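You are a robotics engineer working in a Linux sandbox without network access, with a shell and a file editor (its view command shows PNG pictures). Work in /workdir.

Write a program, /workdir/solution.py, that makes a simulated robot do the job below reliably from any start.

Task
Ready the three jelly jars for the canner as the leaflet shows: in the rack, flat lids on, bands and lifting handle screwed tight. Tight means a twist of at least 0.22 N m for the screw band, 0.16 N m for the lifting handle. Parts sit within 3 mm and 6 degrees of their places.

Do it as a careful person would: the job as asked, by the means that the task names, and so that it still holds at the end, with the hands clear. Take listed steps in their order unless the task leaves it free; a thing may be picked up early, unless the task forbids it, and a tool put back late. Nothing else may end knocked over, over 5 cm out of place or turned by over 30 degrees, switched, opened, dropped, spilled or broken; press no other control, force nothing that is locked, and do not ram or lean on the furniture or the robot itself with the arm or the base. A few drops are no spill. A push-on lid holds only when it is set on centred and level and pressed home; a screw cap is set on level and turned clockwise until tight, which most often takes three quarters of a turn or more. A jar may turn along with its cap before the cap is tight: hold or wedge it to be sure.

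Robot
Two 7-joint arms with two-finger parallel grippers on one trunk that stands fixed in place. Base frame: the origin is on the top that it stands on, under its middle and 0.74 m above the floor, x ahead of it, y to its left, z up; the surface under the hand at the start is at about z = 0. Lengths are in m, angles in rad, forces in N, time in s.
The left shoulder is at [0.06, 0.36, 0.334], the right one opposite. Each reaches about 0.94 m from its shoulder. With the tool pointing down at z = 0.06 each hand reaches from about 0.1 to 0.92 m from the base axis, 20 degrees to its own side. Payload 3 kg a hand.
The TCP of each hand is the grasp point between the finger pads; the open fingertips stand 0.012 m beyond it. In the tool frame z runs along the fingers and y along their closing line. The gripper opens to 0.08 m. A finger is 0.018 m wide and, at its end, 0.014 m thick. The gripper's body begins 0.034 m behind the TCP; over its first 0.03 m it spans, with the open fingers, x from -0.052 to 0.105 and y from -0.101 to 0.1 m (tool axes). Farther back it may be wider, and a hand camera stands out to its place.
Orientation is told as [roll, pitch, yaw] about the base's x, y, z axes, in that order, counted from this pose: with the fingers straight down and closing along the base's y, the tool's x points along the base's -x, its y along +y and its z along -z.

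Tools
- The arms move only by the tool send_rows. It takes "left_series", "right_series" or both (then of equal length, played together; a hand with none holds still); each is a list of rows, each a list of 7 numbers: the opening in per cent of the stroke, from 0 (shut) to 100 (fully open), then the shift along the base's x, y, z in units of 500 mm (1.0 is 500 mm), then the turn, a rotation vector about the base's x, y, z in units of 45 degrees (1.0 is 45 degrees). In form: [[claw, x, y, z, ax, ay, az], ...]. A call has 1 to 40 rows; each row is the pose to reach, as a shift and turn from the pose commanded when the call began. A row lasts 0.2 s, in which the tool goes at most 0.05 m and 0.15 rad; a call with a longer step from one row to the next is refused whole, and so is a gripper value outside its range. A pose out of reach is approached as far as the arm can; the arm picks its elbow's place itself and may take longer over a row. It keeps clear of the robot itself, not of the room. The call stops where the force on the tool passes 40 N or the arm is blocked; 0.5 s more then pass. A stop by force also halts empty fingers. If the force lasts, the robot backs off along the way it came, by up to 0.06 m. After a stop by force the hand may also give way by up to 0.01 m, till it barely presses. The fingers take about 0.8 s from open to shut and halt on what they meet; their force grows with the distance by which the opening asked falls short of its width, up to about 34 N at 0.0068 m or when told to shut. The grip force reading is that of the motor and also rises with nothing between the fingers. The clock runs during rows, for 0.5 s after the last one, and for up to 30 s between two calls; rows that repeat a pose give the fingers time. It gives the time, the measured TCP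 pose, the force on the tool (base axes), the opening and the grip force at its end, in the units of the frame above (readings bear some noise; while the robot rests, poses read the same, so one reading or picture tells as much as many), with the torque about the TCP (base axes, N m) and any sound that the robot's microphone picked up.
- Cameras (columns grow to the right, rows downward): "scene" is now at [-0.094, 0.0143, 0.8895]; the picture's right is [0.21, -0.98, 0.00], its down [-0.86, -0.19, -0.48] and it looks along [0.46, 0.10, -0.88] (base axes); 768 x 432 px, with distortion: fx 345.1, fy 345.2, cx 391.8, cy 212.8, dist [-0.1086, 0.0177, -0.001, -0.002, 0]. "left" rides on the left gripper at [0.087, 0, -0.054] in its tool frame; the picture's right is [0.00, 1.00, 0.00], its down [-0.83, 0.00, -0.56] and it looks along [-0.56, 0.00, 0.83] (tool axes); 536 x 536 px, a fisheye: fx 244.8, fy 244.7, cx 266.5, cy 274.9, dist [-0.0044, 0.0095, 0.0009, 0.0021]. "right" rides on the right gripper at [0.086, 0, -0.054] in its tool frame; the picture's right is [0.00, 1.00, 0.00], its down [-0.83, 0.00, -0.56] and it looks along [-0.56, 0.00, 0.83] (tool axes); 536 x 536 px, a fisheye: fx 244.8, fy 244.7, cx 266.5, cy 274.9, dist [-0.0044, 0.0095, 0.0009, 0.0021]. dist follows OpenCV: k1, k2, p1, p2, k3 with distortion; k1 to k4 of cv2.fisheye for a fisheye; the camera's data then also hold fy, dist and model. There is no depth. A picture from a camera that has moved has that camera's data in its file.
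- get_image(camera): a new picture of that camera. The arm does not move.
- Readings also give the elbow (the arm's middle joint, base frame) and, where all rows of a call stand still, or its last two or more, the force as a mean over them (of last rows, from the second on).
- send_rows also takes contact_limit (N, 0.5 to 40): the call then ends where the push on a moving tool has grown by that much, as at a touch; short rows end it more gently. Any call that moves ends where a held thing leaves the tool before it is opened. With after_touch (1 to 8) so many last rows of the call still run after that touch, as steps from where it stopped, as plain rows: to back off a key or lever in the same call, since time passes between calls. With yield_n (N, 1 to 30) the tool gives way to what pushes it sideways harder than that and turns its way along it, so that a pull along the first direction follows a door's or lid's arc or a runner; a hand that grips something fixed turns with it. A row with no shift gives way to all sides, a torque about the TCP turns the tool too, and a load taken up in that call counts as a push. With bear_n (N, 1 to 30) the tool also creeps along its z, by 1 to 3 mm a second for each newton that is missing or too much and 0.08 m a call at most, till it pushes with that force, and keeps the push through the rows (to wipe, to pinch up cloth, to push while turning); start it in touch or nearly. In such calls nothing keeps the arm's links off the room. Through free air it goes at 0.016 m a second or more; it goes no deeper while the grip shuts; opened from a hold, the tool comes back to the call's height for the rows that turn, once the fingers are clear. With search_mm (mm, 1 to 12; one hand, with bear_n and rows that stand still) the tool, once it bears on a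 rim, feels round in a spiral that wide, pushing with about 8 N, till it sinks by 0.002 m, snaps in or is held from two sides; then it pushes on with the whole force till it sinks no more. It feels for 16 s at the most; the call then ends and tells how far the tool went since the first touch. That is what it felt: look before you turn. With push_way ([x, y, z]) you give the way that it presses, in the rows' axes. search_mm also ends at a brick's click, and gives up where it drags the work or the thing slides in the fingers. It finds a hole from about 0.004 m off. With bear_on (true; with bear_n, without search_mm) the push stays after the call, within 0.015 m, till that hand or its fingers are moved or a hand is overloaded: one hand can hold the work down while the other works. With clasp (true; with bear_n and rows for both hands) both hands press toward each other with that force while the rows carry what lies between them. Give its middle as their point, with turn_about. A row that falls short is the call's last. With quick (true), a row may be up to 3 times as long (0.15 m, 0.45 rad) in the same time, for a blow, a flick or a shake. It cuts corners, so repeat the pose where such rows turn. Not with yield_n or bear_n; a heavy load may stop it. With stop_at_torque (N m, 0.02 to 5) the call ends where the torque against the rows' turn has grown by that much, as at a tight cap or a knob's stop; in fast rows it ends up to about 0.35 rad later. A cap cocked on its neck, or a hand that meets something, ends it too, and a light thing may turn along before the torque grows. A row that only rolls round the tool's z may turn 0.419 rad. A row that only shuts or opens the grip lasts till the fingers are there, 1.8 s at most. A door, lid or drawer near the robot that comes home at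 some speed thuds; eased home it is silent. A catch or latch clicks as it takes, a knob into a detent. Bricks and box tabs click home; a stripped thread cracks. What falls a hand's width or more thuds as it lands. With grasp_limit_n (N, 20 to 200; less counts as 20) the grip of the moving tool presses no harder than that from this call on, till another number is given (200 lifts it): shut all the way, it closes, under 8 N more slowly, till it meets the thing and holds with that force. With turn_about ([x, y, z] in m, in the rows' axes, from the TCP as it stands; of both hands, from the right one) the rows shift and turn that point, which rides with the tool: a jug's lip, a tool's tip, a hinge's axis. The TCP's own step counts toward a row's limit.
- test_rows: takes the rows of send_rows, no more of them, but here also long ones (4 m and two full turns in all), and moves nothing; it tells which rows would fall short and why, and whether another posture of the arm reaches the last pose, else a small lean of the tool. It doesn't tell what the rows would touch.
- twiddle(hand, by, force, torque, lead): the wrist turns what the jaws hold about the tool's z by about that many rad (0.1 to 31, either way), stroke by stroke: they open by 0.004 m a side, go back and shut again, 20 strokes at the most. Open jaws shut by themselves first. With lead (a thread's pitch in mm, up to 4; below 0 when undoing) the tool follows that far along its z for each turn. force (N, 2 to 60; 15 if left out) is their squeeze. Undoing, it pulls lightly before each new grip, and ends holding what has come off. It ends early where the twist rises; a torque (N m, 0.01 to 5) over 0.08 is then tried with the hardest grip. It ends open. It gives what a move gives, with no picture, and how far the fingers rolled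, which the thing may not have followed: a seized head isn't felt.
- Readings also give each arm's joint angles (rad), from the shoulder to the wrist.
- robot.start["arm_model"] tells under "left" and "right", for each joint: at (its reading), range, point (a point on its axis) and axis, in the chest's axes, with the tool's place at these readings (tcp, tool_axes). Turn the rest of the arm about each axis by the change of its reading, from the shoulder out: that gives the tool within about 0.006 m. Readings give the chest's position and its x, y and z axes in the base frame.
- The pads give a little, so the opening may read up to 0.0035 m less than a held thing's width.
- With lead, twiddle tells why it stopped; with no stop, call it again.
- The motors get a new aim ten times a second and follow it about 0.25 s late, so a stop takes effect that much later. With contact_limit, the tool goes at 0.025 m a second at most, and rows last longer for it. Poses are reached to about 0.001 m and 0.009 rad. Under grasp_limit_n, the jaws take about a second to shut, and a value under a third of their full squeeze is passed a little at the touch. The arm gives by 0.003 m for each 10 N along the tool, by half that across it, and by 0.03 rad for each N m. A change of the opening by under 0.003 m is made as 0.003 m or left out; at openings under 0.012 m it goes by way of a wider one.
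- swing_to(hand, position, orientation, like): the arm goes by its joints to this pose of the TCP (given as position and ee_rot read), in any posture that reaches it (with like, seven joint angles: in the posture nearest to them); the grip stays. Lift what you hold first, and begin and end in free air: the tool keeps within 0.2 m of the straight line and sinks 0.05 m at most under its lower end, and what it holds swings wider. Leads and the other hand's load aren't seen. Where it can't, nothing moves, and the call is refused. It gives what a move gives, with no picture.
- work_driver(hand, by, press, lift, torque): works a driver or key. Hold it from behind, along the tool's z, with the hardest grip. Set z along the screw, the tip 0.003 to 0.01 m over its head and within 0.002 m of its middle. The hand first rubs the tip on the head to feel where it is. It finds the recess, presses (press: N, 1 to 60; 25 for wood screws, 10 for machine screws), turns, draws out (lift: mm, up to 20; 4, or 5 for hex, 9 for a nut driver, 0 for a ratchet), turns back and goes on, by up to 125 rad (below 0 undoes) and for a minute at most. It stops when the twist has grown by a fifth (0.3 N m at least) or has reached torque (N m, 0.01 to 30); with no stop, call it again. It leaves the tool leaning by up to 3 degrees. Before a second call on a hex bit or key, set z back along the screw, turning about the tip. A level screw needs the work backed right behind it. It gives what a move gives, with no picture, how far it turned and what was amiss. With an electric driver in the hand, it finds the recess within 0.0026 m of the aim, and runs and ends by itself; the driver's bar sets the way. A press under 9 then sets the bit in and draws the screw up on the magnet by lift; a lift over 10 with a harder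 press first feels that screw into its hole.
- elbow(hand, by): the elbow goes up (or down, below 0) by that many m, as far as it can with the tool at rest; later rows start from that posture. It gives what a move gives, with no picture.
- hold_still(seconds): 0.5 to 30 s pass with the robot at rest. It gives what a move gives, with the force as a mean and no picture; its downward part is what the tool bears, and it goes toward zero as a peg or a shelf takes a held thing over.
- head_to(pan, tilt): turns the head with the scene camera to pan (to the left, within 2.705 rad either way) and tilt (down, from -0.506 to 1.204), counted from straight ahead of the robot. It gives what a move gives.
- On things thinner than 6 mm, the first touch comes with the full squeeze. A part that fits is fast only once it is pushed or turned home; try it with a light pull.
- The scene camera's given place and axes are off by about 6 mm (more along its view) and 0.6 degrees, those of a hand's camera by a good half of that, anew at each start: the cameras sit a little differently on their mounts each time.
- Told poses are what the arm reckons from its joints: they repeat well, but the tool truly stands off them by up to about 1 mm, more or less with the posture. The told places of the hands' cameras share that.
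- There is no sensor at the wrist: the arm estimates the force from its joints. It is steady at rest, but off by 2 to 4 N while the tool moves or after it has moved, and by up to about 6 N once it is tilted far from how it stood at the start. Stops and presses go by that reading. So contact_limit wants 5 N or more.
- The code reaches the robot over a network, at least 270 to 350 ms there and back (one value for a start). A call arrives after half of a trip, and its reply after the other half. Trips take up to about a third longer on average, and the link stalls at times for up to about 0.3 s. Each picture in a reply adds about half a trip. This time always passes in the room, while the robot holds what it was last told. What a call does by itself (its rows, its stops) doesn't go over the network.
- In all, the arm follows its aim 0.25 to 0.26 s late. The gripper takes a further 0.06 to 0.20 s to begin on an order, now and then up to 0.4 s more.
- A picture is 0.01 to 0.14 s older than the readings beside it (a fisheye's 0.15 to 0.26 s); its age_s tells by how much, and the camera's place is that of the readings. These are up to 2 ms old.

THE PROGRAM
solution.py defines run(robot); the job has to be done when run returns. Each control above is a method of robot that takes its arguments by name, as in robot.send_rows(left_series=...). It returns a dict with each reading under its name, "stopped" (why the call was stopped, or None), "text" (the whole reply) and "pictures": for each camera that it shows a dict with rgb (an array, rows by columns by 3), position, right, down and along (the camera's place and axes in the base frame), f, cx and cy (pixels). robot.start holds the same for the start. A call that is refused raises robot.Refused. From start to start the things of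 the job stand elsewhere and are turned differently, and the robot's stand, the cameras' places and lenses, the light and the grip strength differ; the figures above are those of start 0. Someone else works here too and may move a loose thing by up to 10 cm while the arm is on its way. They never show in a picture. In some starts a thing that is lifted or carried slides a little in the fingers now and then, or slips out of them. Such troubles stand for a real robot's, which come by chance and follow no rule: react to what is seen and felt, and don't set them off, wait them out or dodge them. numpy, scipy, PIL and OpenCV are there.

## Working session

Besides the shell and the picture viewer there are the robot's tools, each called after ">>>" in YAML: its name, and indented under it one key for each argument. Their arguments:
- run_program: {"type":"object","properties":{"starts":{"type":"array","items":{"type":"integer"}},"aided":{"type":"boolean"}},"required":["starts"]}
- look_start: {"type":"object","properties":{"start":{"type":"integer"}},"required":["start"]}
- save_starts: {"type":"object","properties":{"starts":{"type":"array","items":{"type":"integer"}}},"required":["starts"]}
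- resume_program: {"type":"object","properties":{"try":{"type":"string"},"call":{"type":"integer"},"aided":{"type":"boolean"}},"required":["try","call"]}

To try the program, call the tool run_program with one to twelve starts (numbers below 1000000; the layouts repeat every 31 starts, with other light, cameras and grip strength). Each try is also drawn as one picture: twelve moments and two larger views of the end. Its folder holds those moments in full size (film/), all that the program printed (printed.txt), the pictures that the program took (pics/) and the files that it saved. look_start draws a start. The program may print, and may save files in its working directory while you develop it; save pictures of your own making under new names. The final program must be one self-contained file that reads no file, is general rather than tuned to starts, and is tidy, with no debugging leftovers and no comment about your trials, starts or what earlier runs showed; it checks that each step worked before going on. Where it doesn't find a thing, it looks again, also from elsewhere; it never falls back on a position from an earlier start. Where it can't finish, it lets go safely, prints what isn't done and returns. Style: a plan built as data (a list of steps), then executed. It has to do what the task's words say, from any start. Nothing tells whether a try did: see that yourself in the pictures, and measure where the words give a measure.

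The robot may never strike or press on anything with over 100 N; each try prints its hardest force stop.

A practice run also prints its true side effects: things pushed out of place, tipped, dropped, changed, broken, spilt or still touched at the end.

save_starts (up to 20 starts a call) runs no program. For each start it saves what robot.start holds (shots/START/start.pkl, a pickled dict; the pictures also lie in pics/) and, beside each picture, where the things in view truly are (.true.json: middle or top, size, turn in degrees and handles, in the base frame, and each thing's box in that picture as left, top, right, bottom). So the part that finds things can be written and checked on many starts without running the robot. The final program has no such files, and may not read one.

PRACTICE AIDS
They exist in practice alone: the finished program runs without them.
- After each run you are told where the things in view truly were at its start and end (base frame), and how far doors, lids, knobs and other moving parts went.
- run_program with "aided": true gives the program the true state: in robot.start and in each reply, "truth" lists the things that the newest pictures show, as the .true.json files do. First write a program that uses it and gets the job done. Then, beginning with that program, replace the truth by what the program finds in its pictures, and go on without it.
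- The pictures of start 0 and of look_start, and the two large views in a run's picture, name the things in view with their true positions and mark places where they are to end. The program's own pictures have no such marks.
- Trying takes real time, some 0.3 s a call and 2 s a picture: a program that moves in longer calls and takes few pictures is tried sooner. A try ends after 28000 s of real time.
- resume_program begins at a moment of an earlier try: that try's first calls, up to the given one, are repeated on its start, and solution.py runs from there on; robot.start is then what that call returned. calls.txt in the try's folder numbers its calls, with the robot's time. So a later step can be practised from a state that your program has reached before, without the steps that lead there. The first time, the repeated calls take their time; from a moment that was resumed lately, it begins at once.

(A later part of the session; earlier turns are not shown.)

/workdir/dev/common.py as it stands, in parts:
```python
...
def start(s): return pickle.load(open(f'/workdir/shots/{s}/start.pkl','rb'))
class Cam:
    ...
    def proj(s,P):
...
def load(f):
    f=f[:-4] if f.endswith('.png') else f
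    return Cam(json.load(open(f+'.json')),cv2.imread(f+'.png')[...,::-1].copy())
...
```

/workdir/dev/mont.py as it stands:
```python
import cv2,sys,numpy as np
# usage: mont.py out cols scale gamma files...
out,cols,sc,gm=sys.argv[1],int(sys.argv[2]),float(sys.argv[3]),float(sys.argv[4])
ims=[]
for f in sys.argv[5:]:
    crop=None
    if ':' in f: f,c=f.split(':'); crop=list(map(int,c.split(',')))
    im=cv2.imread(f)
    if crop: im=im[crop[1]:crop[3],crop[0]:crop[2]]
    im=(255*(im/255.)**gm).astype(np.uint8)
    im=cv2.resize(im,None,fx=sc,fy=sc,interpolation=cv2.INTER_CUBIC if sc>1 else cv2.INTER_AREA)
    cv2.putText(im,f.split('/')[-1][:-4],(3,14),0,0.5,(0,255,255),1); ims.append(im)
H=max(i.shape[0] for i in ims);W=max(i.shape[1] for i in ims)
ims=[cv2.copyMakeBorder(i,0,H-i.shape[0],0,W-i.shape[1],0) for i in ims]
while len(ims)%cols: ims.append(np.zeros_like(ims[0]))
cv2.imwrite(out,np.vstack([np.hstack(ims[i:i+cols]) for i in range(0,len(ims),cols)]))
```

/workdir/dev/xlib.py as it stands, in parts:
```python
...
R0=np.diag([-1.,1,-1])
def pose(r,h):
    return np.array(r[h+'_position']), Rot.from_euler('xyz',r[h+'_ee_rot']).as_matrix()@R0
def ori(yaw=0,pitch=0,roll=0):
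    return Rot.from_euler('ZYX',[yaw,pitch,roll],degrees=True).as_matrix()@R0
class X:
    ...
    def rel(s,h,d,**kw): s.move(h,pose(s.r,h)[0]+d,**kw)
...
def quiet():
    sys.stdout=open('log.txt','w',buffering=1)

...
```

```bash
mkdir -p /workdir/dev/src; cd /workdir/dev/src; cat > 10_geometry.py <<'E'
# --------------------------------------------------------------------------- geometry

X, Y, Z = np.eye(3)
TOOL_DOWN = np.diag([-1.0, 1.0, -1.0])


def unit(v):
    v = np.asarray(v, float)
    return v / (np.linalg.norm(v, axis=-1, keepdims=True) + 1e-12)


def angle_between(a, b):
    return np.arccos(np.clip(np.sum(unit(a) * unit(b), -1), -1.0, 1.0))


def frame(position=(0.0, 0.0, 0.0), axes=np.eye(3)):
    """Homogeneous transform(s) from a position and a matrix whose columns are the axes."""
    position, axes = np.asarray(position, float), np.asarray(axes, float)
    out = np.zeros(np.broadcast_shapes(position.shape[:-1], axes.shape[:-2]) + (4, 4))
    out[..., :3, :3], out[..., :3, 3], out[..., 3, 3] = axes, position, 1.0
    return out


def inverse(pose):
    back = np.swapaxes(pose[..., :3, :3], -1, -2)
    return frame(-(back @ pose[..., :3, 3:])[..., 0], back)


def carry(pose, points):
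    """Points (n, 3) of a frame, or of a stack of frames, in the parent frame."""
    return np.asarray(points, float) @ np.swapaxes(pose[..., :3, :3], -1, -2) + pose[..., None, :3, 3]


def spin(axis, angle, through=(0.0, 0.0, 0.0)):
    """Transform(s) that turn by angle about the line through a point along a unit axis."""
    x, y, z = axis
    cross = np.array([[0.0, -z, y], [z, 0.0, -x], [-y, x, 0.0]])
    angle = np.asarray(angle, float)[..., None, None]
    axes = np.eye(3) + np.sin(angle) * cross + (1.0 - np.cos(angle)) * (cross @ cross)
    through = np.asarray(through, float)
    return frame(through - axes @ through, axes)


def shifted(pose, by):
    return frame(by) @ pose


def along(position, axis):
    """The frame at a position whose z is the given axis, turned as little as possible."""
    axis = unit(axis)
    hinge = np.cross(Z, axis)
    hinge = unit(hinge) if np.linalg.norm(hinge) > 1e-9 else X
    return shifted(spin(hinge, angle_between(Z, axis)), position)


def twist(start, goal):
    """Shift and rotation vector, in the parent's axes, that lead from one pose to another."""
    return goal[:3, 3] - start[:3, 3], Rotation.from_matrix(goal[:3, :3] @ start[:3, :3].T).as_rotvec()


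def nudge(change):
    """The transform of six numbers: a shift and a rotation vector."""
    return frame(change[:3], Rotation.from_rotvec(change[3:]).as_matrix())


def ring(radius, height, count):
    angle = np.linspace(0.0, 2.0 * np.pi, count, endpoint=False)
    return np.stack([radius * np.cos(angle), radius * np.sin(angle), np.full(count, height)], -1)


def grid(*axes):
    return np.stack(np.meshgrid(*axes, indexing="ij"), -1).reshape(-1, len(axes))


class Solid:
    """A box (three half sizes) or a cylinder along z (radius and half height), with rounded edges."""

    def __init__(self, pose, half, rounding=0.0):
        self.pose, self.half, self.rounding = pose, np.asarray(half, float), rounding
        self.bound = np.linalg.norm(self.half) + rounding

    def distance(self, points):
        local = np.abs((points - self.pose[:3, 3]) @ self.pose[:3, :3])
        if len(self.half) == 2:
            local = np.stack([np.hypot(local[..., 0], local[..., 1]), local[..., 2]], -1)
        local = local - self.half
        outside = np.sqrt(np.sum(np.maximum(local, 0.0) ** 2, -1))
        return outside + np.minimum(local.max(-1), 0.0) - self.rounding


def block(low, high):
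    low, high = np.asarray(low, float), np.asarray(high, float)
    return Solid(frame((low + high) / 2.0), (high - low) / 2.0)


def capsule(a, b, radius):
    return Solid(along((a + b) / 2.0, b - a), (0.0, np.linalg.norm(b - a) / 2.0), radius)


def clearance(points, solids, radii=0.0, most=0.08):
    """Least distance (up to most) of each set of balls, points[..., ball, xyz], from the solids."""
    least = np.full(points.shape[:-2], most)
    if least.size:
        flat = points.reshape(-1, 3)
        low, high = flat.min(0), flat.max(0)
        reach = most + np.max(radii)
        for solid in solids:
            centre = solid.pose[:3, 3]
            if np.linalg.norm(centre - np.clip(centre, low, high)) < solid.bound + reach:
                least = np.minimum(least, (solid.distance(points) - radii).min(-1))
    return least


E
cat > 20_arm.py <<'E'
# --------------------------------------------------------------------------- the arm's model

def turn_between(axis, a, b):
    """Angle about a unit axis that takes the vector(s) a to b."""
    return np.arctan2(np.cross(a, b) @ axis, np.sum(a * b, -1) - (a @ axis) * (b @ axis))


def two_turns(outer, inner, a, b):
    """Both angle pairs about two square axes, inner first, that take a to b (nan where none does)."""
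    on_outer, on_inner = b @ outer, a @ inner
    rest = np.sum(a * a, -1) - on_outer ** 2 - on_inner ** 2
    side = np.sqrt(np.where(rest >= 0.0, rest, np.nan)) * np.array([[1.0], [-1.0]])
    middle = on_outer[:, None] * outer + on_inner[:, None] * inner + side[..., None] * np.cross(outer, inner)
    return turn_between(outer, middle, b).ravel(), turn_between(inner, a, middle).ravel()


def hand_points(opening):
    """Points on the fingers and on the gripper's body with its camera, in the tool frame."""
    fingers = [(x, side * (opening / 2.0 + out), z)
               for z, thick in ((0.012, 0.014), (0.0, 0.015), (-0.012, 0.02), (-0.024, 0.027))
               for x in (-0.009, 0.0, 0.009) for out in (0.0, thick) for side in (-1.0, 1.0)]
    body = grid((-0.03, 0.0, 0.03), np.linspace(-0.1, 0.1, 11), (-0.034,))
    walls = grid((-0.032, 0.032), np.linspace(-0.1, 0.1, 7), (-0.065, -0.1))
    box = grid((-0.053,), (-0.025, 0.0, 0.025), (-0.046, -0.07, -0.095))
    camera = grid((0.06, 0.085, 0.105), (-0.018, 0.018), (-0.034, -0.08))
    return np.vstack([fingers, body, walls, box, camera])


class Chain:
    """Kinematics of one arm, with balls that cover its links."""

    def __init__(self, model, chest):
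        axis, point = unit(model["axis"]), np.array(model["point"]) + chest
        tool = frame(np.array(model["tcp"]) + chest, Rotation.from_matrix(np.transpose(model["tool_axes"])).as_matrix())
        for j in range(6, -1, -1):
            back = spin(axis[j], -model["at"][j], point[j])
            axis[j + 1:], point[j + 1:], tool = axis[j + 1:] @ back[:3, :3].T, carry(back, point[j + 1:]), back @ tool
        self.axis, self.point, self.tool = axis, point, tool
        self.low, self.high = np.array(model["range"]).T
        self.shoulder, upper, elbow, self.wrist = point[0], point[2], point[3], point[5]
        fore = self.wrist + axis[4] * ((elbow - self.wrist) @ axis[4])
        flange, palm = carry(tool, [(0.0, 0.0, -0.27), (0.0, 0.0, -0.12)])
        self.bones = [(2, (self.shoulder + upper) / 2.0, upper, 0.065),
                      (3, elbow - 0.06 * axis[3], elbow + 0.06 * axis[3], 0.065),
                      (4, fore + 0.15 * (self.wrist - fore), fore + 0.75 * (self.wrist - fore), 0.065),
                      (4, self.wrist - 0.07 * axis[5], self.wrist + 0.07 * axis[5], 0.055),
                      (6, flange, palm, 0.047)]
        self.radii = np.repeat([bone[3] for bone in self.bones], 4)

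    def links(self, q):
        poses = [spin(self.axis[0], q[..., 0], self.point[0])]
        for j in range(1, 7):
            poses.append(poses[-1] @ spin(self.axis[j], q[..., j], self.point[j]))
        return poses

    def place(self, q):
        """Tool pose(s) and the centres of the links' balls at the joint angles q."""
        links = self.links(q)
        balls = [carry(links[j], np.linspace(a, b, 4)) for j, a, b, _ in self.bones]
        return links[6] @ self.tool, np.concatenate(balls, -2)

    def column(self):
        """The fixed foot and the shoulder."""
        foot = self.shoulder * (1.0, 1.0, 0.0)
        return [block(foot + (-0.15, -0.09, 0.0), foot + (0.0, 0.09, 0.13)),
                Solid(frame(foot), (0.07, 0.2)),
                capsule(foot + 0.26 * Z, self.shoulder, 0.1)]

    def solids(self, q):
        """The whole arm as an obstacle."""
        tool, balls = self.place(q)
        limbs = [capsule(balls[4 * i], balls[4 * i + 3], bone[3]) for i, bone in enumerate(self.bones)]
        hand = [Solid(tool @ frame((0.0, 0.0, -0.045)), (0.032, 0.1, 0.057)),
                Solid(tool @ frame((0.026, 0.0, -0.065)), (0.08, 0.025, 0.032))]
        return self.column() + limbs + hand

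    def margin(self, q):
        return np.minimum(q - self.low, self.high - q).min(-1)

    def postures(self, poses, last=None):
        """All postures that reach the poses, for a set of angles of the last joint: (pose index, q)."""
        axis, point = self.axis, self.point
        if last is None:
            last = np.linspace(self.low[6] + 0.12, self.high[6] - 0.12, 48)
        last = np.broadcast_to(last, (len(poses), np.shape(last)[-1]))
        index, q7 = np.repeat(np.arange(len(poses)), last.shape[1]), last.ravel()
        sixth = (poses @ inverse(self.tool))[index] @ spin(axis[6], -q7, point[6])
        shoulder = carry(inverse(sixth), [self.shoulder])[:, 0] - self.wrist
        upper, fore = self.shoulder - point[3], self.wrist - point[3]
        cosine = (upper @ upper + fore @ fore - np.sum(shoulder ** 2, -1)) / (
            2.0 * np.linalg.norm(upper) * np.linalg.norm(fore))
        q4 = turn_between(axis[3], fore, upper) - np.arccos(np.where(np.abs(cosine) < 1.0, cosine, np.nan))
        q4 = np.mod(q4, 2.0 * np.pi)
        keep = (q4 > self.low[3]) & (q4 < self.high[3])
        index, q4, q7, sixth, shoulder = index[keep], q4[keep], q7[keep], sixth[keep], shoulder[keep]
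        bent = carry(spin(axis[3], -q4, point[3]), [self.shoulder])[:, 0] - self.wrist
        q5, q6 = two_turns(axis[4], axis[5], shoulder, bent)
        index, q4, q7, sixth = np.tile(index, 2), np.tile(q4, 2), np.tile(q7, 2), np.tile(sixth, (2, 1, 1))
        third = (sixth @ spin(axis[5], -q6) @ spin(axis[4], -q5) @ spin(axis[3], -q4))[:, :3, :3]
        q1, q2 = two_turns(axis[0], axis[1], np.tile(axis[2], (len(third), 1)), third @ axis[2])
        rest = (spin(axis[1], -q2) @ spin(axis[0], -q1))[:, :3, :3] @ np.tile(third, (2, 1, 1))
        q3 = turn_between(axis[2], axis[1], rest @ axis[1])
        q = np.stack([q1, q2, q3, *(np.tile(v, 2) for v in (q4, q5, q6, q7))], -1)
        keep = self.margin(q) > 0.0
        return np.tile(index, 2)[keep], q[keep]


E
cat > 00_head.py <<'E'
"""Ready three jelly jars for the canner: into the rack, lids on, bands and lifting handle tight."""

import cv2
import numpy as np
from scipy.optimize import least_squares
from scipy.spatial import ConvexHull
from scipy.spatial.transform import Rotation

E
cd /workdir; cat dev/src/00_head.py dev/src/10_geometry.py dev/src/20_arm.py > dev/kin.py; cat > dev/t1.py <<'E'
import sys,time; sys.path.insert(0,'dev')
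from common import *
from kin import *
np.set_printoptions(precision=4,suppress=True,linewidth=150)
for s in (1,5):
  st=start(s)
  for h in ('left','right'):
    c=Chain(st['arm_model'][h],np.array(st['chest position']))
    if s==1: print(c.axis,c.point,c.tool,sep='\n')
    st2=start(s+2); q=np.array(st2[h+'_joint angles']); T,_=c.place(q)
    print(T[:3,3],st2[h+'_position'],Rotation.from_matrix(T[:3,:3]@TOOL_DOWN).as_euler('xyz'),st2[h+'_ee_rot'])
    t=time.time(); i,Q=c.postures(np.tile(T,(200,1,1))); print(len(Q),time.time()-t, np.abs(c.place(Q)[0]-T).max())
    i,Q=c.postures(T[None],q[6:]); print(Q,q)
E
python3 dev/t1.py
```

```text
[[ 0.      0.     -1.    ]
 [-0.0001  1.      0.    ]
 [ 0.0001  0.0001 -1.    ]
 [-0.0001  1.     -0.    ]
 [-0.     -0.0001 -1.    ]
 [-0.0001  1.     -0.    ]
 [-0.      0.     -1.    ]]
[[ 0.06    0.3599  0.3339]
 [ 0.06    0.3599  0.3339]
 [ 0.06    0.3599  0.6499]
 [ 0.1424  0.3599  0.65  ]
 [ 0.0599  0.3599  1.034 ]
 [ 0.0599  0.3599  1.034 ]
 [-0.0281  0.3599  1.1411]]
[[ 1.     -0.0002  0.     -0.0281]
 [ 0.0002  1.     -0.      0.3599]
 [-0.      0.      1.      1.2411]
 [ 0.      0.      0.      1.    ]]
[0.5491 0.3165 0.2844] [0.5499, 0.3174, 0.2855] [ 0.0003  0.0025 -0.0028] [0.0, 0.0, 0.0]
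5800 0.061797380447387695 9.614668870389087e-05
[[ 0.0512 -0.11    0.0368  2.327   0.005   0.927   0.082 ]] [ 0.051 -0.11   0.037  2.327  0.005  0.927  0.082]
[[ 0.      0.      1.    ]
 [-0.      1.      0.    ]
 [ 0.     -0.      1.    ]
 [-0.0001  1.     -0.    ]
 [ 0.      0.0001  1.    ]
 [-0.0001  1.     -0.0001]
 [-0.     -0.      1.    ]]
[[ 0.06   -0.3601  0.3339]
 [ 0.06   -0.3601  0.3339]
 [ 0.06   -0.3602  0.65  ]
 [ 0.1425 -0.3601  0.6499]
 [ 0.0601 -0.3601  1.0339]
 [ 0.0601 -0.3601  1.0339]
 [-0.0279 -0.3601  1.1409]]
[[ 1.     -0.0001 -0.     -0.0279]
 [ 0.0001  1.     -0.     -0.36  ]
 [ 0.      0.      1.      1.2409]
 [ 0.      0.      0.      1.    ]]
[ 0.485  -0.1811  0.3129] [0.4847, -0.1807, 0.3129] [ 0.0009  0.0001 -0.0022] [0.0, 0.0, -0.001]
6000 0.03809404373168945 8.587156984568578e-05
[[-0.1049 -0.2671  0.4829  2.3821  0.147   1.002   0.286 ]] [-0.105 -0.267  0.483  2.382  0.147  1.002  0.286]
[ 0.5505 -0.1013  0.2851] [0.5506, -0.1016, 0.2851] [-0.0003 -0.0007 -0.0009] [0.0, 0.0, 0.0]
3600 0.021433115005493164 0.00013556511808587857
[[ 0.733  0.422  0.026  1.609 -0.012  1.11   0.761]] [ 0.733  0.422  0.026  1.609 -0.012  1.11   0.761]
[ 0.3777 -0.5549  0.2509] [0.3781, -0.5549, 0.2508] [-0.0003  0.001   0.0009] [0.0, 0.0, 0.002]
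5400 0.036314964294433594 1.9815806854894813e-05
[[-0.604 -0.422  0.056  2.733  0.03   0.831 -0.574]] [-0.604 -0.422  0.056  2.733  0.03   0.831 -0.574]
```

```bash
cd /workdir; cat > solution.py <<'E'
import sys; sys.path.insert(0,'/workdir/dev')
from xlib import *
from kin import *
def run(robot):
    quiet(); x=X_(robot)
    st=robot.start
    C={h:Chain(st['arm_model'][h],np.array(st['chest position'])) for h in('left','right')}
    def swing(h,p,R,pick):
        T=frame(p,R); i,Q=C[h].postures(T[None]); Q=Q[C[h].margin(Q)>0.15]
        q=Q[np.argmin(pick(Q))]; t=time.time(); c0=x.r['clock']
        x.r=robot.swing_to(hand=h,position=list(map(float,p)),orientation=Rot.from_matrix(R@R0).as_euler('xyz').tolist(),like=q.tolist())
        print('swing',h,'like',q.round(2),'got',x.r[h+'_joint angles'],x.r[h+'_position'],'dt',x.r['clock']-c0,'real',time.time()-t,x.r['text'][:150].split('\n')[0])
    x.rel('left',[0,0,0.06]); x.rel('right',[0,0,0.04])
    ry=[t for t in st['truth'] if 'rack' in t['name']][0]['centre'][1]
    swing('left',[0.4,ry+0.1,0.3],ori(0),lambda Q:np.abs(Q[:,2]+0.6)+np.abs(Q[:,0])*0.3)
    for k in range(2):
        x.rel('left',[0,0,-0.1]); print(x.r['left_joint angles'],x.r['left_elbow'])
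        x.rel('left',[0,0,0.1]); print(x.r['left_joint angles'],x.r['left_elbow'])
    swing('left',[0.4,ry+0.05,0.3],ori(0),lambda Q:np.abs(Q[:,2]-0.6)+np.abs(Q[:,0])*0.3)
    for k in range(2):
        x.rel('left',[0,0,-0.1]); print(x.r['left_joint angles'],x.r['left_elbow'])
        x.rel('left',[0,0,0.1]); print(x.r['left_joint angles'],x.r['left_elbow'])
    swing('left',[0.45,ry-0.05,0.2],ori(0),lambda Q:np.abs(Q[:,2])+np.abs(Q[:,0])*0.3)
    for p,t in ((1.2,0.4),(0,0.3),(-1.2,0.6)):
        robot.head_to(pan=p,tilt=t); robot.get_image(camera='scene')
    robot.get_image(camera='left');robot.get_image(camera='right')
import xlib; X_=xlib.X
E
```

```text
(no output)
```

>>> run_program:
  starts: [5,4,1]
  aided: true

```text
start 5: the program ran to its end; ended at 34 s after 21 calls; force stops 0; side effects: none; picture: runs/017_start5/film.png
truly, at the start (base frame, m): canning rack middle [0.352, -0.06, 0.013], turned -90.0 degrees; currant jelly jar middle [0.233, 0.154, 0.043], turned -123.0 degrees; flat lid middle [0.261, -0.238, 0.029], turned -89.0 degrees; currant jelly jar middle [0.329, 0.14, 0.043], turned -90.0 degrees; flat lid middle [0.349, -0.236, 0.029], turned -89.0 degrees; currant jelly jar middle [0.445, 0.252, 0.027], turned -174.0 degrees; flat lid middle [0.437, -0.234, 0.029], turned -89.0 degrees; lifting handle middle [0.454, 0.071, 0.019], turned -146.0 degrees; screw band middle [0.213, -0.332, 0.017], turned 30.0 degrees; screw band middle [0.351, -0.322, 0.02], turned -89.0 degrees; screw band middle [0.424, -0.332, 0.02], turned 180.0 degrees; canning leaflet middle [0.64, -0.137, 0.133], turned -90.0 degrees; yellow t-shirt middle [0.537, -0.535, 0.006], its own corners (two of the hem, then the upper outer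 ends) [[0.371, -0.659, 0.002], [0.703, -0.659, 0.002], [0.605, -0.556, 0.005], [0.468, -0.551, 0.005]], the middle of its top edge [0.537, -0.635, 0.006], 51% lying open; lid board middle [0.35, -0.279, 0.014], turned -89.0 degrees; jar board middle [0.362, 0.14, 0.02], turned -90.0 degrees
truly, at the end (base frame, m): canning rack middle [0.352, -0.06, 0.013], turned -90.0 degrees; currant jelly jar middle [0.233, 0.154, 0.043], turned -123.0 degrees; flat lid middle [0.261, -0.238, 0.029], turned -89.0 degrees; currant jelly jar middle [0.329, 0.14, 0.043], turned -90.0 degrees; flat lid middle [0.349, -0.236, 0.029], turned -89.0 degrees; currant jelly jar middle [0.445, 0.252, 0.027], turned -174.0 degrees; flat lid middle [0.437, -0.234, 0.029], turned -89.0 degrees; lifting handle middle [0.454, 0.071, 0.019], turned -146.0 degrees; screw band middle [0.213, -0.332, 0.017], turned 30.0 degrees; screw band middle [0.351, -0.322, 0.02], turned -89.0 degrees; screw band middle [0.424, -0.332, 0.02], turned 180.0 degrees; canning leaflet middle [0.64, -0.137, 0.133], turned -90.0 degrees; lid board middle [0.35, -0.279, 0.014], turned -89.0 degrees; jar board middle [0.362, 0.14, 0.02], turned -90.0 degrees; yellow t-shirt middle [0.537, -0.535, 0.006], its own corners (two of the hem, then the upper outer ends) [[0.371, -0.659, 0.002], [0.703, -0.659, 0.002], [0.605, -0.556, 0.005], [0.468, -0.551, 0.005]], the middle of its top edge [0.537, -0.635, 0.006], 51% lying open

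start 4: the program ran to its end; ended at 31 s after 21 calls; force stops 0; side effects: none; picture: runs/017_start4/film.png
truly, at the start (base frame, m): canning rack middle [0.352, 0.19, 0.013], turned -90.0 degrees; currant jelly jar middle [0.217, 0.473, 0.031], turned -115.0 degrees; flat lid middle [0.253, 0.013, 0.029], turned -86.0 degrees; currant jelly jar middle [0.325, 0.509, 0.027], turned 14.0 degrees; flat lid middle [0.341, 0.019, 0.029], turned -86.0 degrees; currant jelly jar middle [0.417, 0.502, 0.026], turned -170.0 degrees; flat lid middle [0.429, 0.025, 0.029], turned -86.0 degrees; lifting handle middle [0.51, 0.444, 0.019], turned -60.0 degrees; screw band middle [0.262, -0.119, 0.018], turned -180.0 degrees; screw band middle [0.347, -0.067, 0.02], turned -86.0 degrees; screw band middle [0.476, -0.089, 0.016], turned 75.0 degrees; canning leaflet middle [0.641, 0.18, 0.133], turned -90.0 degrees; yellow t-shirt middle [0.537, -0.285, 0.006], its own corners (two of the hem, then the upper outer ends) [[0.371, -0.409, 0.002], [0.703, -0.409, 0.002], [0.605, -0.306, 0.005], [0.468, -0.301, 0.005]], the middle of its top edge [0.537, -0.385, 0.006], 51% lying open; jar board middle [0.362, 0.39, 0.02], turned -90.0 degrees; lid board middle [0.344, -0.024, 0.014], turned -86.0 degrees
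truly, at the end (base frame, m): canning rack middle [0.352, 0.19, 0.013], turned -90.0 degrees; flat lid middle [0.253, 0.013, 0.029], turned -86.0 degrees; currant jelly jar middle [0.325, 0.509, 0.027], turned 14.0 degrees; flat lid middle [0.341, 0.019, 0.029], turned -86.0 degrees; currant jelly jar middle [0.417, 0.502, 0.026], turned -170.0 degrees; flat lid middle [0.429, 0.025, 0.029], turned -86.0 degrees; lifting handle middle [0.51, 0.444, 0.019], turned -60.0 degrees; screw band middle [0.262, -0.119, 0.018], turned -180.0 degrees; screw band middle [0.347, -0.067, 0.02], turned -86.0 degrees; screw band middle [0.476, -0.089, 0.016], turned 75.0 degrees; canning leaflet middle [0.641, 0.18, 0.133], turned -90.0 degrees; lid board middle [0.344, -0.024, 0.014], turned -86.0 degrees; jar board middle [0.362, 0.39, 0.02], turned -90.0 degrees; yellow t-shirt middle [0.537, -0.285, 0.006], its own corners (two of the hem, then the upper outer ends) [[0.371, -0.409, 0.002], [0.703, -0.409, 0.002], [0.605, -0.306, 0.005], [0.468, -0.301, 0.005]], the middle of its top edge [0.537, -0.385, 0.006], 51% lying open

start 1: the program ran to its end; ended at 33 s after 21 calls; force stops 0; side effects: none; picture: runs/017_start1/film.png
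truly, at the start (base frame, m): canning rack middle [0.352, -0.11, 0.013], turned -90.0 degrees; currant jelly jar middle [0.261, 0.164, 0.031], turned -151.0 degrees; flat lid middle [0.287, -0.287, 0.029], turned -100.0 degrees; currant jelly jar middle [0.273, 0.046, 0.043], turned 49.0 degrees; flat lid middle [0.374, -0.303, 0.029], turned -100.0 degrees; currant jelly jar middle [0.424, 0.204, 0.027], turned -1.0 degrees; flat lid middle [0.46, -0.319, 0.029], turned -100.0 degrees; lifting handle middle [0.524, 0.063, 0.013], turned 170.0 degrees; screw band middle [0.25, -0.405, 0.02], turned -100.0 degrees; screw band middle [0.344, -0.418, 0.02], turned -105.0 degrees; screw band middle [0.445, -0.404, 0.02], turned -100.0 degrees; canning leaflet middle [0.636, -0.11, 0.133], turned -89.0 degrees; lid board middle [0.366, -0.346, 0.014], turned -100.0 degrees; yellow t-shirt middle [0.537, -0.585, 0.006], its own corners (two of the hem, then the upper outer ends) [[0.371, -0.709, 0.002], [0.703, -0.709, 0.002], [0.605, -0.606, 0.005], [0.468, -0.601, 0.005]], the middle of its top edge [0.537, -0.685, 0.006], 51% lying open; jar board middle [0.363, 0.085, 0.02], turned -89.0 degrees
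truly, at the end (base frame, m): canning rack middle [0.352, -0.11, 0.013], turned -90.0 degrees; currant jelly jar middle [0.261, 0.164, 0.031], turned -151.0 degrees; flat lid middle [0.287, -0.287, 0.029], turned -100.0 degrees; currant jelly jar middle [0.273, 0.046, 0.043], turned 49.0 degrees; flat lid middle [0.374, -0.303, 0.029], turned -100.0 degrees; currant jelly jar middle [0.424, 0.204, 0.027], turned -1.0 degrees; flat lid middle [0.46, -0.319, 0.029], turned -100.0 degrees; lifting handle middle [0.524, 0.063, 0.013], turned 170.0 degrees; screw band middle [0.25, -0.405, 0.02], turned -100.0 degrees; screw band middle [0.344, -0.418, 0.02], turned -105.0 degrees; screw band middle [0.445, -0.404, 0.02], turned -100.0 degrees; canning leaflet middle [0.636, -0.11, 0.133], turned -89.0 degrees; lid board middle [0.366, -0.346, 0.014], turned -100.0 degrees; jar board middle [0.363, 0.085, 0.02], turned -89.0 degrees; yellow t-shirt middle [0.537, -0.585, 0.006], its own corners (two of the hem, then the upper outer ends) [[0.371, -0.709, 0.002], [0.703, -0.709, 0.002], [0.605, -0.606, 0.005], [0.468, -0.601, 0.005]], the middle of its top edge [0.537, -0.685, 0.006], 51% lying open
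```

```bash
cd /workdir; ls -d runs/* | tail -3; for d in runs/01[789]*; do grep -v ^move $d/log.txt; ls $d/pics/*.png | tr '\n' ' '; done
```

```text
runs/017_start1
runs/017_start4
runs/017_start5
swing left like [ 1.57 -0.13 -0.73  2.27 -0.11  0.97  0.91] got [1.48, -0.122, -0.639, 2.271, -0.093, 0.972, 0.901] [0.3997, -0.01, 0.2999] dt 2.5 real 2.6828205585479736 clock: 5.0
[1.449, 0.077, -0.62, 2.368, 0.063, 0.712, 0.785] [0.1191, 0.2751, 0.644]
[1.424, -0.117, -0.585, 2.271, -0.082, 0.972, 0.892] [0.11, 0.3359, 0.6559]
[1.395, 0.072, -0.565, 2.368, 0.054, 0.714, 0.792] [0.1199, 0.2772, 0.6441]
[1.517, -0.124, -0.675, 2.269, -0.098, 0.974, 0.902] [0.113, 0.3381, 0.656]
swing left like [-0.14  0.02  1.04  2.14 -0.02  0.99  0.91] got [0.447, 0.012, 0.445, 2.142, -0.005, 0.988, 0.897] [0.4002, -0.0602, 0.2999] dt 3.700000000000001 real 4.340949773788452 clock: 15.3
[0.461, 0.173, 0.433, 2.238, -0.105, 0.747, 0.969] [0.1599, 0.272, 0.632]
[0.445, 0.012, 0.447, 2.143, -0.005, 0.988, 0.897] [0.1149, 0.294, 0.6488]
[0.459, 0.175, 0.433, 2.236, -0.106, 0.747, 0.969] [0.1602, 0.2719, 0.6319]
[0.443, 0.01, 0.447, 2.143, -0.005, 0.988, 0.897] [0.115, 0.2941, 0.649]
swing left like [ 0.98  0.45 -0.06  1.8   0.03  0.89  0.91] got [0.963, 0.449, -0.042, 1.799, 0.026, 0.894, 0.909] [0.4503, -0.1601, 0.1999] dt 1.9000000000000021 real 3.4182236194610596 clock: 23.8
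runs/017_start1/pics/000_left.png runs/017_start1/pics/000_right.png runs/017_start1/pics/000_scene.png runs/017_start1/pics/018_scene.png runs/017_start1/pics/020_scene.png runs/017_start1/pics/022_scene.png runs/017_start1/pics/023_left.png runs/017_start1/pics/024_right.png swing left like [ 0.82 -0.72 -0.6   2.71 -0.43  1.09  0.56] got [0.838, -0.723, -0.609, 2.714, -0.445, 1.093, 0.572] [0.3999, 0.29, 0.2993] dt 2.2 real 1.9133739471435547 clock: 4.7
[0.864, -0.503, -0.747, 2.843, -0.506, 0.745, 0.571] [0.0381, 0.472, 0.64]
[0.838, -0.723, -0.611, 2.71, -0.44, 1.096, 0.567] [-0.011, 0.5089, 0.616]
[0.871, -0.501, -0.756, 2.841, -0.504, 0.747, 0.565] [0.0399, 0.4719, 0.6402]
[0.841, -0.723, -0.613, 2.71, -0.44, 1.096, 0.569] [-0.01, 0.51, 0.616]
swing left like [-0.34 -0.68  0.65  2.67  0.45  1.08 -0.03] got [-0.326, -0.679, 0.641, 2.677, 0.438, 1.077, -0.017] [0.4, 0.24, 0.3] dt 3.0 real 4.573696851730347 clock: 14.1
[-0.353, -0.447, 0.764, 2.803, 0.464, 0.728, 0.003] [0.002, 0.2781, 0.6452]
[-0.33, -0.677, 0.642, 2.676, 0.438, 1.08, -0.019] [-0.063, 0.2662, 0.6221]
[-0.353, -0.449, 0.768, 2.803, 0.468, 0.73, 0.003] [0.0009, 0.2771, 0.6438]
[-0.326, -0.679, 0.639, 2.677, 0.436, 1.08, -0.017] [-0.0631, 0.2661, 0.6219]
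swing left like [-0.13 -0.1   0.65  2.55  0.1   0.68  0.44] got [-0.113, -0.103, 0.635, 2.55, 0.093, 0.679, 0.447] [0.4499, 0.1399, 0.1999] dt 2.0 real 3.0511474609375 clock: 22.5
runs/017_start4/pics/000_left.png runs/017_start4/pics/000_right.png runs/017_start4/pics/000_scene.png runs/017_start4/pics/018_scene.png runs/017_start4/pics/020_scene.png runs/017_start4/pics/022_scene.png runs/017_start4/pics/023_left.png runs/017_start4/pics/024_right.png swing left like [ 1.46 -0.26 -0.68  2.38 -0.2   0.97  0.91] got [1.384, -0.25, -0.609, 2.384, -0.169, 0.969, 0.888] [0.3993, 0.0399, 0.2998] dt 2.9 real 3.5292980670928955 clock: 5.5
[1.379, -0.038, -0.627, 2.489, -0.033, 0.686, 0.78] [0.1181, 0.316, 0.6523]
[1.384, -0.248, -0.609, 2.384, -0.169, 0.97, 0.887] [0.104, 0.38, 0.657]
[1.379, -0.04, -0.628, 2.489, -0.035, 0.686, 0.78] [0.1181, 0.316, 0.6523]
[1.395, -0.25, -0.62, 2.384, -0.175, 0.97, 0.89] [0.105, 0.3812, 0.657]
swing left like [ 0.42 -0.11  0.4   2.27  0.05  0.97  0.79] got [0.401, -0.108, 0.417, 2.272, 0.056, 0.967, 0.787] [0.4002, -0.0097, 0.3] dt 2.799999999999999 real 4.152878761291504 clock: 15.1
[0.403, 0.065, 0.424, 2.374, -0.037, 0.709, 0.857] [0.135, 0.2908, 0.6448]
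[0.4, -0.11, 0.419, 2.272, 0.056, 0.967, 0.789] [0.084, 0.313, 0.656]
[0.4, 0.066, 0.428, 2.372, -0.038, 0.709, 0.859] [0.1349, 0.2911, 0.6441]
[0.396, -0.11, 0.422, 2.274, 0.058, 0.967, 0.787] [0.0842, 0.313, 0.656]
swing left like [ 0.79  0.34  0.1   1.97 -0.04  0.83  0.91] got [0.787, 0.34, 0.096, 1.97, -0.044, 0.831, 0.904] [0.4499, -0.11, 0.1999] dt 2.0 real 3.822181463241577 clock: 24.0
runs/017_start5/pics/000_left.png runs/017_start5/pics/000_right.png runs/017_start5/pics/000_scene.png runs/017_start5/pics/019_scene.png runs/017_start5/pics/021_scene.png runs/017_start5/pics/023_scene.png runs/017_start5/pics/024_left.png runs/017_start5/pics/025_right.png 
```

```bash
cd /workdir; ls --time-style=full-iso -l runs/017*/pics/*_scene.png runs/017*/log.txt runs/017*/film.png| awk '{print $7,$9}'; python3 dev/mont.py dev/a.png 2 1.0 0.7 runs/017_start1/pics/018_scene.png runs/017_start4/pics/018_scene.png runs/017_start5/pics/019_scene.png  runs/017_start1/pics/020_scene.png  runs/017_start1/pics/022_scene.png runs/017_start4/pics/022_scene.png
```

```text
00:00:00.000000000 runs/017_start1/film.png
00:12:38.696991445 runs/017_start1/log.txt
00:00:00.000000000 runs/017_start1/pics/000_scene.png
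00:00:00.000000000 runs/017_start1/pics/018_scene.png
00:00:00.000000000 runs/017_start1/pics/020_scene.png
00:00:00.000000000 runs/017_start1/pics/022_scene.png
00:00:00.000000000 runs/017_start4/film.png
00:12:34.280991283 runs/017_start4/log.txt
00:00:00.000000000 runs/017_start4/pics/000_scene.png
00:00:00.000000000 runs/017_start4/pics/018_scene.png
00:00:00.000000000 runs/017_start4/pics/020_scene.png
00:00:00.000000000 runs/017_start4/pics/022_scene.png
00:00:00.000000000 runs/017_start5/film.png
00:12:36.373622741 runs/017_start5/log.txt
00:00:00.000000000 runs/017_start5/pics/000_scene.png
00:00:00.000000000 runs/017_start5/pics/019_scene.png
00:00:00.000000000 runs/017_start5/pics/021_scene.png
00:00:00.000000000 runs/017_start5/pics/023_scene.png
```

View /workdir/dev/a.png

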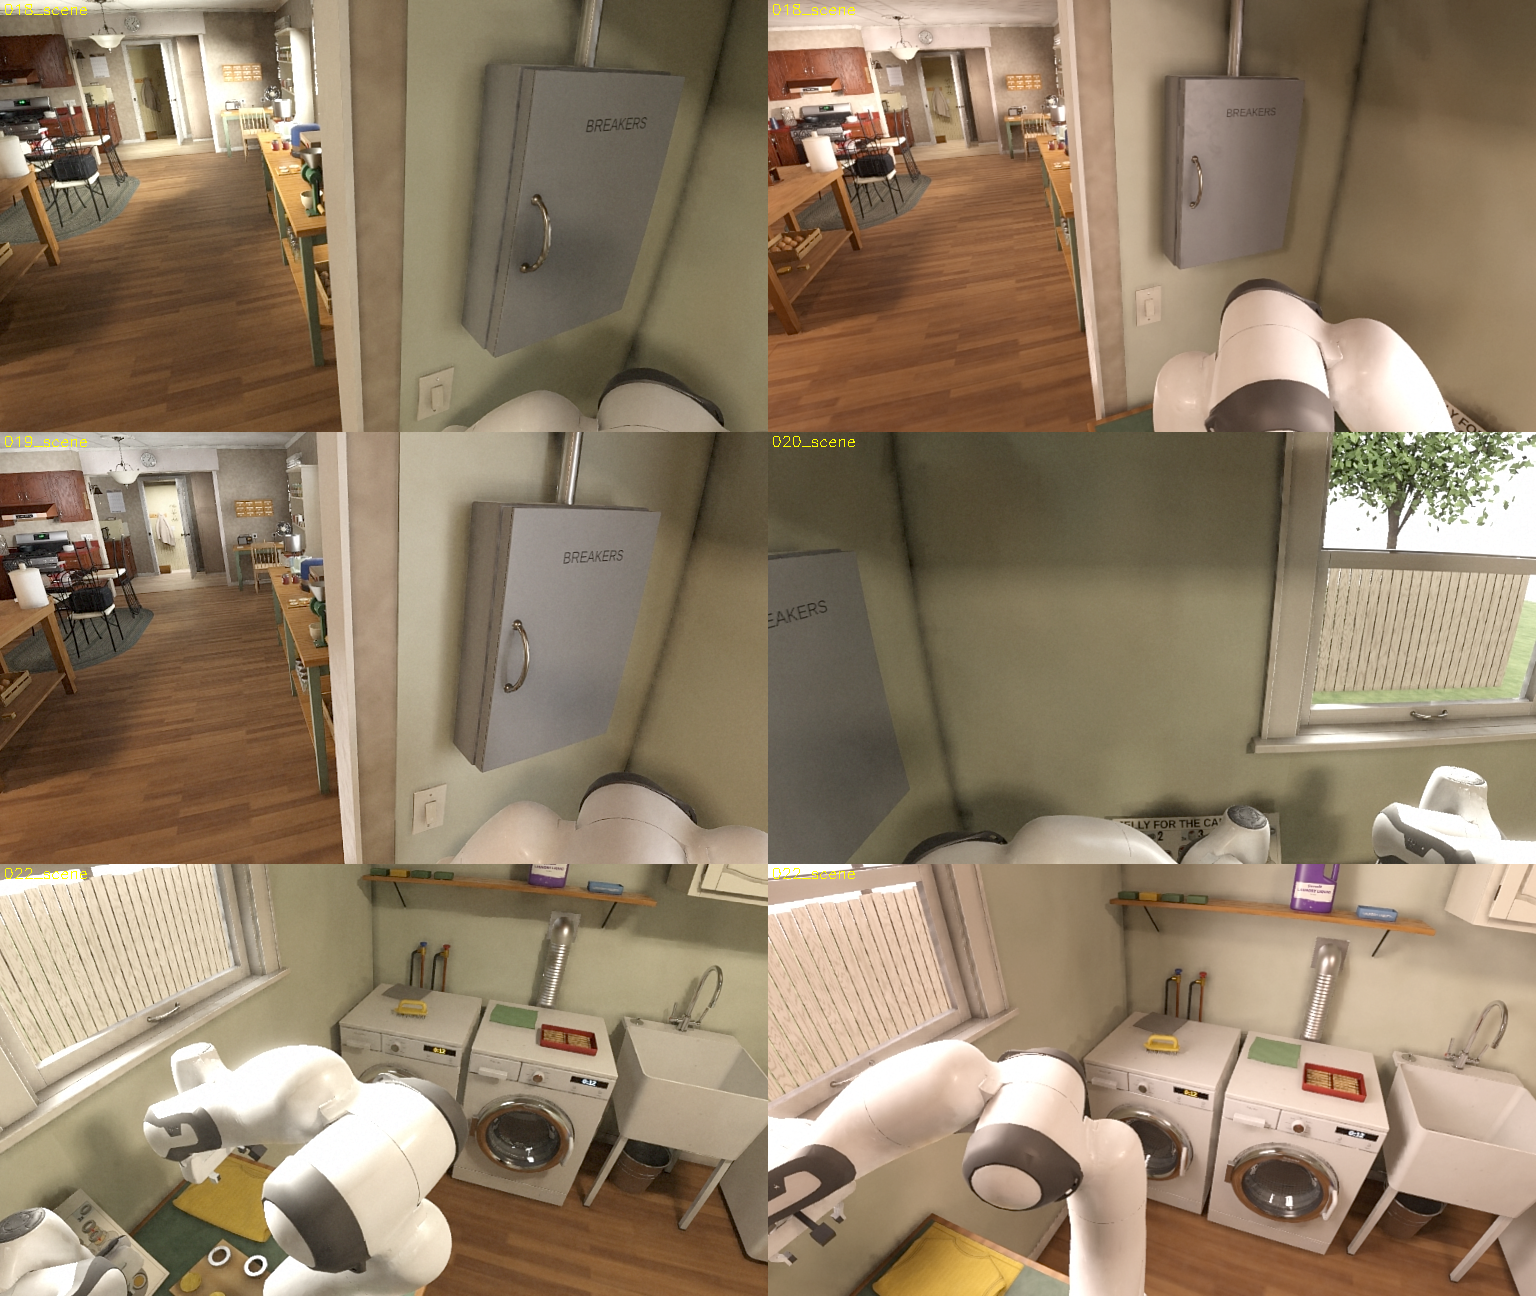

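```bash
cd /workdir; cat > dev/t1.py <<'E'
import sys; sys.path.insert(0,'dev')
from common import *
from scipy.optimize import least_squares
C=[load(f'runs/017_start{s}/pics/{n}_scene.png') for s,n in((1,'018'),(4,'018'),(5,'019'))]
O=[np.array([.352,y,0]) for y in(-.11,.19,-.06)]
def tri(n,*obs):
    r=least_squares(lambda p:np.concatenate([c.proj(p+o)-b for c,o,b in zip(C,O,obs)]),[0,0.6,0.3])
    print(n,r.x.round(3),r.fun.round(1))
tri('nfb',(495,356),(412,269),(483,339))
tri('nft',(520,68),(414,80),(512,77))
tri('fft',(684,77),(537,79),(660,81))
tri('nbt',(487,65),(398,76),(473,70))
tri('handle',(549,235),(433,183),(527,225))
tri('switch',(436,395),(380,305),(429,378))
E
python3 dev/t1.py; python3 dev/mont.py dev/a.png 3 1.0 0.7 runs/017_start1/pics/023_left.png runs/017_start4/pics/023_left.png runs/017_start4/pics/024_right.png; ls runs/004_start0/pics/*.png | tr '\n' ' '
```

```text
nfb [-0.154  0.567  0.499] [ 0.6  2.8  5.2 -3.1 -4.3 -0.7]
nft [-0.16   0.575  0.927] [  7.    7.6   4.4  -6.6 -10.7  -3.9]
fft [0.118 0.547 0.926] [ 3.   4.6  1.7 -3.4 -4.4 -2.6]
nbt [-0.179  0.624  0.931] [ 2.7  4.9  1.8 -5.3 -4.3 -1.8]
handle [-0.133  0.526  0.729] [-0.2  4.9  5.2 -6.7 -3.4 -0.8]
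switch [-0.209  0.651  0.345] [ 0.5  1.9  4.  -1.6 -3.6 -0.8]
runs/004_start0/pics/000_left.png runs/004_start0/pics/000_right.png runs/004_start0/pics/000_scene.png runs/004_start0/pics/005_right.png runs/004_start0/pics/007_right.png runs/004_start0/pics/013_left.png runs/004_start0/pics/015_left.png runs/004_start0/pics/020_left.png runs/004_start0/pics/022_left.png runs/004_start0/pics/025_left.png runs/004_start0/pics/029_right.png runs/004_start0/pics/039_left.png runs/004_start0/pics/042_left.png runs/004_start0/pics/044_left.png runs/004_start0/pics/048_right.png runs/004_start0/pics/050_right.png 
```

View /workdir/dev/a.png

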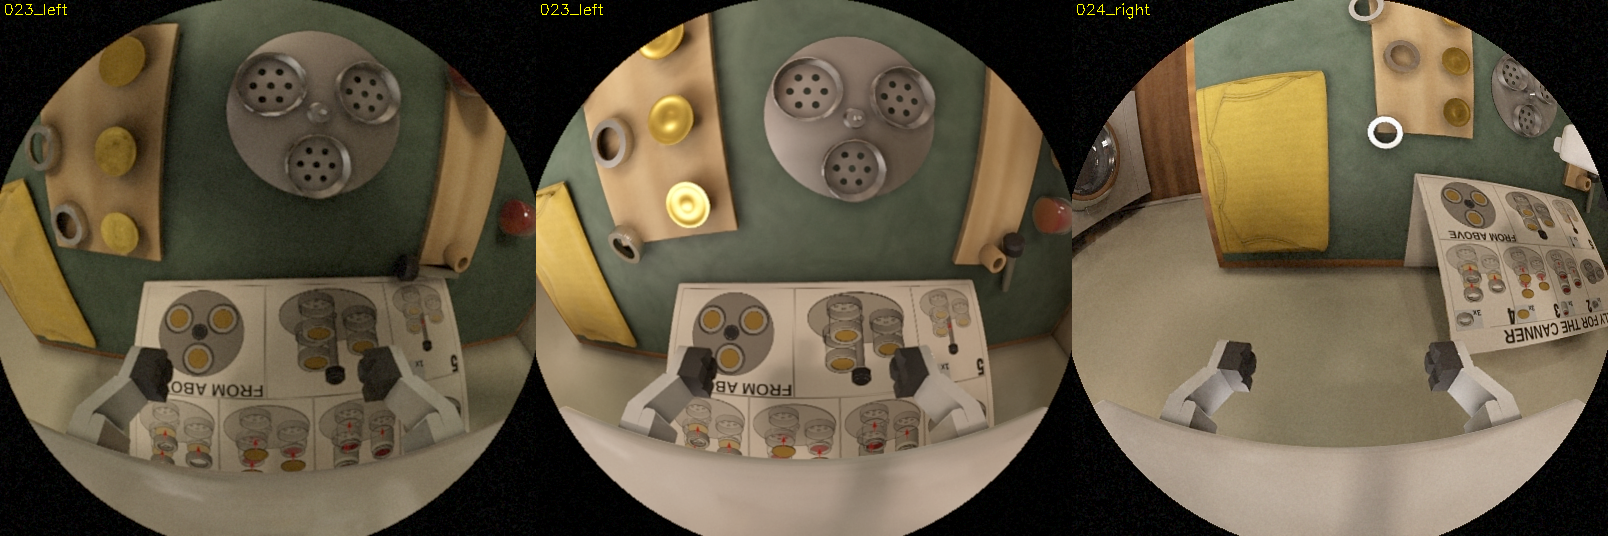

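```bash
cd /workdir; cat > dev/t1.py <<'E'
import sys,time; sys.path.insert(0,'dev')
from common import *
from kin import *
np.set_printoptions(precision=2,suppress=True,linewidth=170)
st=start(1)
C={h:Chain(st['arm_model'][h],np.array(st['chest position'])) for h in('left','right')}
def best(h,p,tilts):
    c=C[h]; col=c.column()
    for tl in tilts:
        A=np.radians(np.arange(0,360,15))
        T=frame(p)@spin(Z,A)@spin(Y,np.radians(tl))@frame((0,0,0),TOOL_DOWN)
        hc=clearance(carry(T,hand_points(0.075)),col)
        i,Q=c.postures(T); _,B=c.place(Q)
        ac=clearance(B[:,8:],col,c.radii[8:]); m=c.margin(Q)
        sc=np.minimum(np.minimum(hc[i],ac)/0.1,m)
        if len(sc)==0: print(h,p,tl,'none'); continue
        k=np.argmax(sc); print(h,p,'tilt',tl,'az',np.degrees(A[i[k]]).round(),'hand',hc[i[k]].round(3),'arm',ac[k].round(3),'margin',m[k].round(2),Q[k],'n',len(set(i[sc>0.12])))
best('left',(0.192,0.352,0.043),(0,15,30,-30,45))
best('left',(0.217,0.473,0.043),(0,15,30,-30))
best('right',(0.213,-0.332,0.025),(0,20,-20,35))
best('right',(0.25,-0.44,0.025),(0,20))
best('right',(0.192,0.352,0.043),(0,))
best('left',(0.213,-0.332,0.025),(0,))
best('left',(0.25,-0.44,0.025),(0,20))
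E
python3 dev/t1.py;  python3 dev/mont.py dev/a.png 3 1.0 0.7 runs/004_start0/pics/005_right.png runs/004_start0/pics/007_right.png runs/004_start0/pics/029_right.png
```

```text
left (0.192, 0.352, 0.043) tilt 0 az 180.0 hand 0.009 arm -0.015 margin 0.0 [ 0.57  0.13 -0.13  3.03  2.56  0.03  1.02] n 0
left (0.192, 0.352, 0.043) tilt 15 az 315.0 hand 0.0 arm 0.007 margin 0.05 [-1.93 -0.52  1.94  2.99 -2.04 -0.33  1.26] n 0
left (0.192, 0.352, 0.043) tilt 30 az 45.0 hand 0.009 arm 0.061 margin 0.11 [ 2.13 -0.64 -2.41  2.69  2.75 -0.46 -2.24] n 0
left (0.192, 0.352, 0.043) tilt -30 az 135.0 hand 0.02 arm 0.064 margin 0.1 [-2.1  -0.64  2.44  2.68 -2.75 -0.48 -0.84] n 0
left (0.192, 0.352, 0.043) tilt 45 az 315.0 hand 0.015 arm 0.033 margin 0.15 [ 1.6  -1.54 -1.95  2.89 -1.47  2.1   0.67] n 3
left (0.217, 0.473, 0.043) tilt 0 az 300.0 hand 0.023 arm 0.047 margin 0.21 [-0.59  0.22 -0.23  2.83 -2.65 -0.11  0.79] n 24
left (0.217, 0.473, 0.043) tilt 15 az 330.0 hand 0.027 arm 0.075 margin 0.28 [-0.14  0.36 -0.05  2.74  2.58 -0.29 -3.29] n 14
left (0.217, 0.473, 0.043) tilt 30 az 300.0 hand 0.023 arm 0.067 margin 0.25 [-2.16 -0.78  1.98  2.79 -2.32 -0.31  1.14] n 10
left (0.217, 0.473, 0.043) tilt -30 az 120.0 hand 0.023 arm 0.067 margin 0.25 [-2.16 -0.79  1.98  2.79 -2.31 -0.31 -2.01] n 10
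right (0.213, -0.332, 0.025) tilt 0 az 180.0 hand 0.03 arm 0.009 margin 0.09 [ 0.69  0.25 -0.16  2.95  2.54  0.07  1.14] n 0
right (0.213, -0.332, 0.025) tilt 20 az 330.0 hand 0.019 arm 0.07 margin 0.19 [ 2.54 -0.55 -2.49  2.71  2.67 -0.32 -2.13] n 2
right (0.213, -0.332, 0.025) tilt -20 az 150.0 hand 0.032 arm 0.07 margin 0.24 [-0.06  0.48 -0.16  2.72 -2.58 -0.33 -0.26] n 7
right (0.213, -0.332, 0.025) tilt 35 az 15.0 hand 0.019 arm 0.031 margin 0.16 [-0.99 -1.42  1.99  2.88  1.43  1.67 -0.96] n 4
right (0.25, -0.44, 0.025) tilt 0 az 15.0 hand 0.053 arm 0.059 margin 0.26 [-0.3   0.31  0.11  2.78  2.6  -0.07 -3.06] n 24
right (0.25, -0.44, 0.025) tilt 20 az 60.0 hand 0.035 arm 0.08 margin 0.33 [-2.41 -0.59  2.24  2.7  -2.53 -0.23  1.37] n 15
right (0.192, 0.352, 0.043) tilt 0 az 15.0 hand 0.08 arm 0.08 margin 0.8 [ 1.37  0.93  0.02  1.41 -0.03  0.8   1.14] n 24
left (0.213, -0.332, 0.025) tilt 0 az 0.0 hand 0.08 arm 0.08 margin 0.8 [ 1.48  0.93 -0.15  1.48  0.18  0.75  1.26] n 24
left (0.25, -0.44, 0.025) 0 none
left (0.25, -0.44, 0.025) tilt 20 az 105.0 hand 0.08 arm 0.08 margin 0.54 [ 1.31  1.18  0.05  1.1  -0.09  0.51 -3.06] n 9
```

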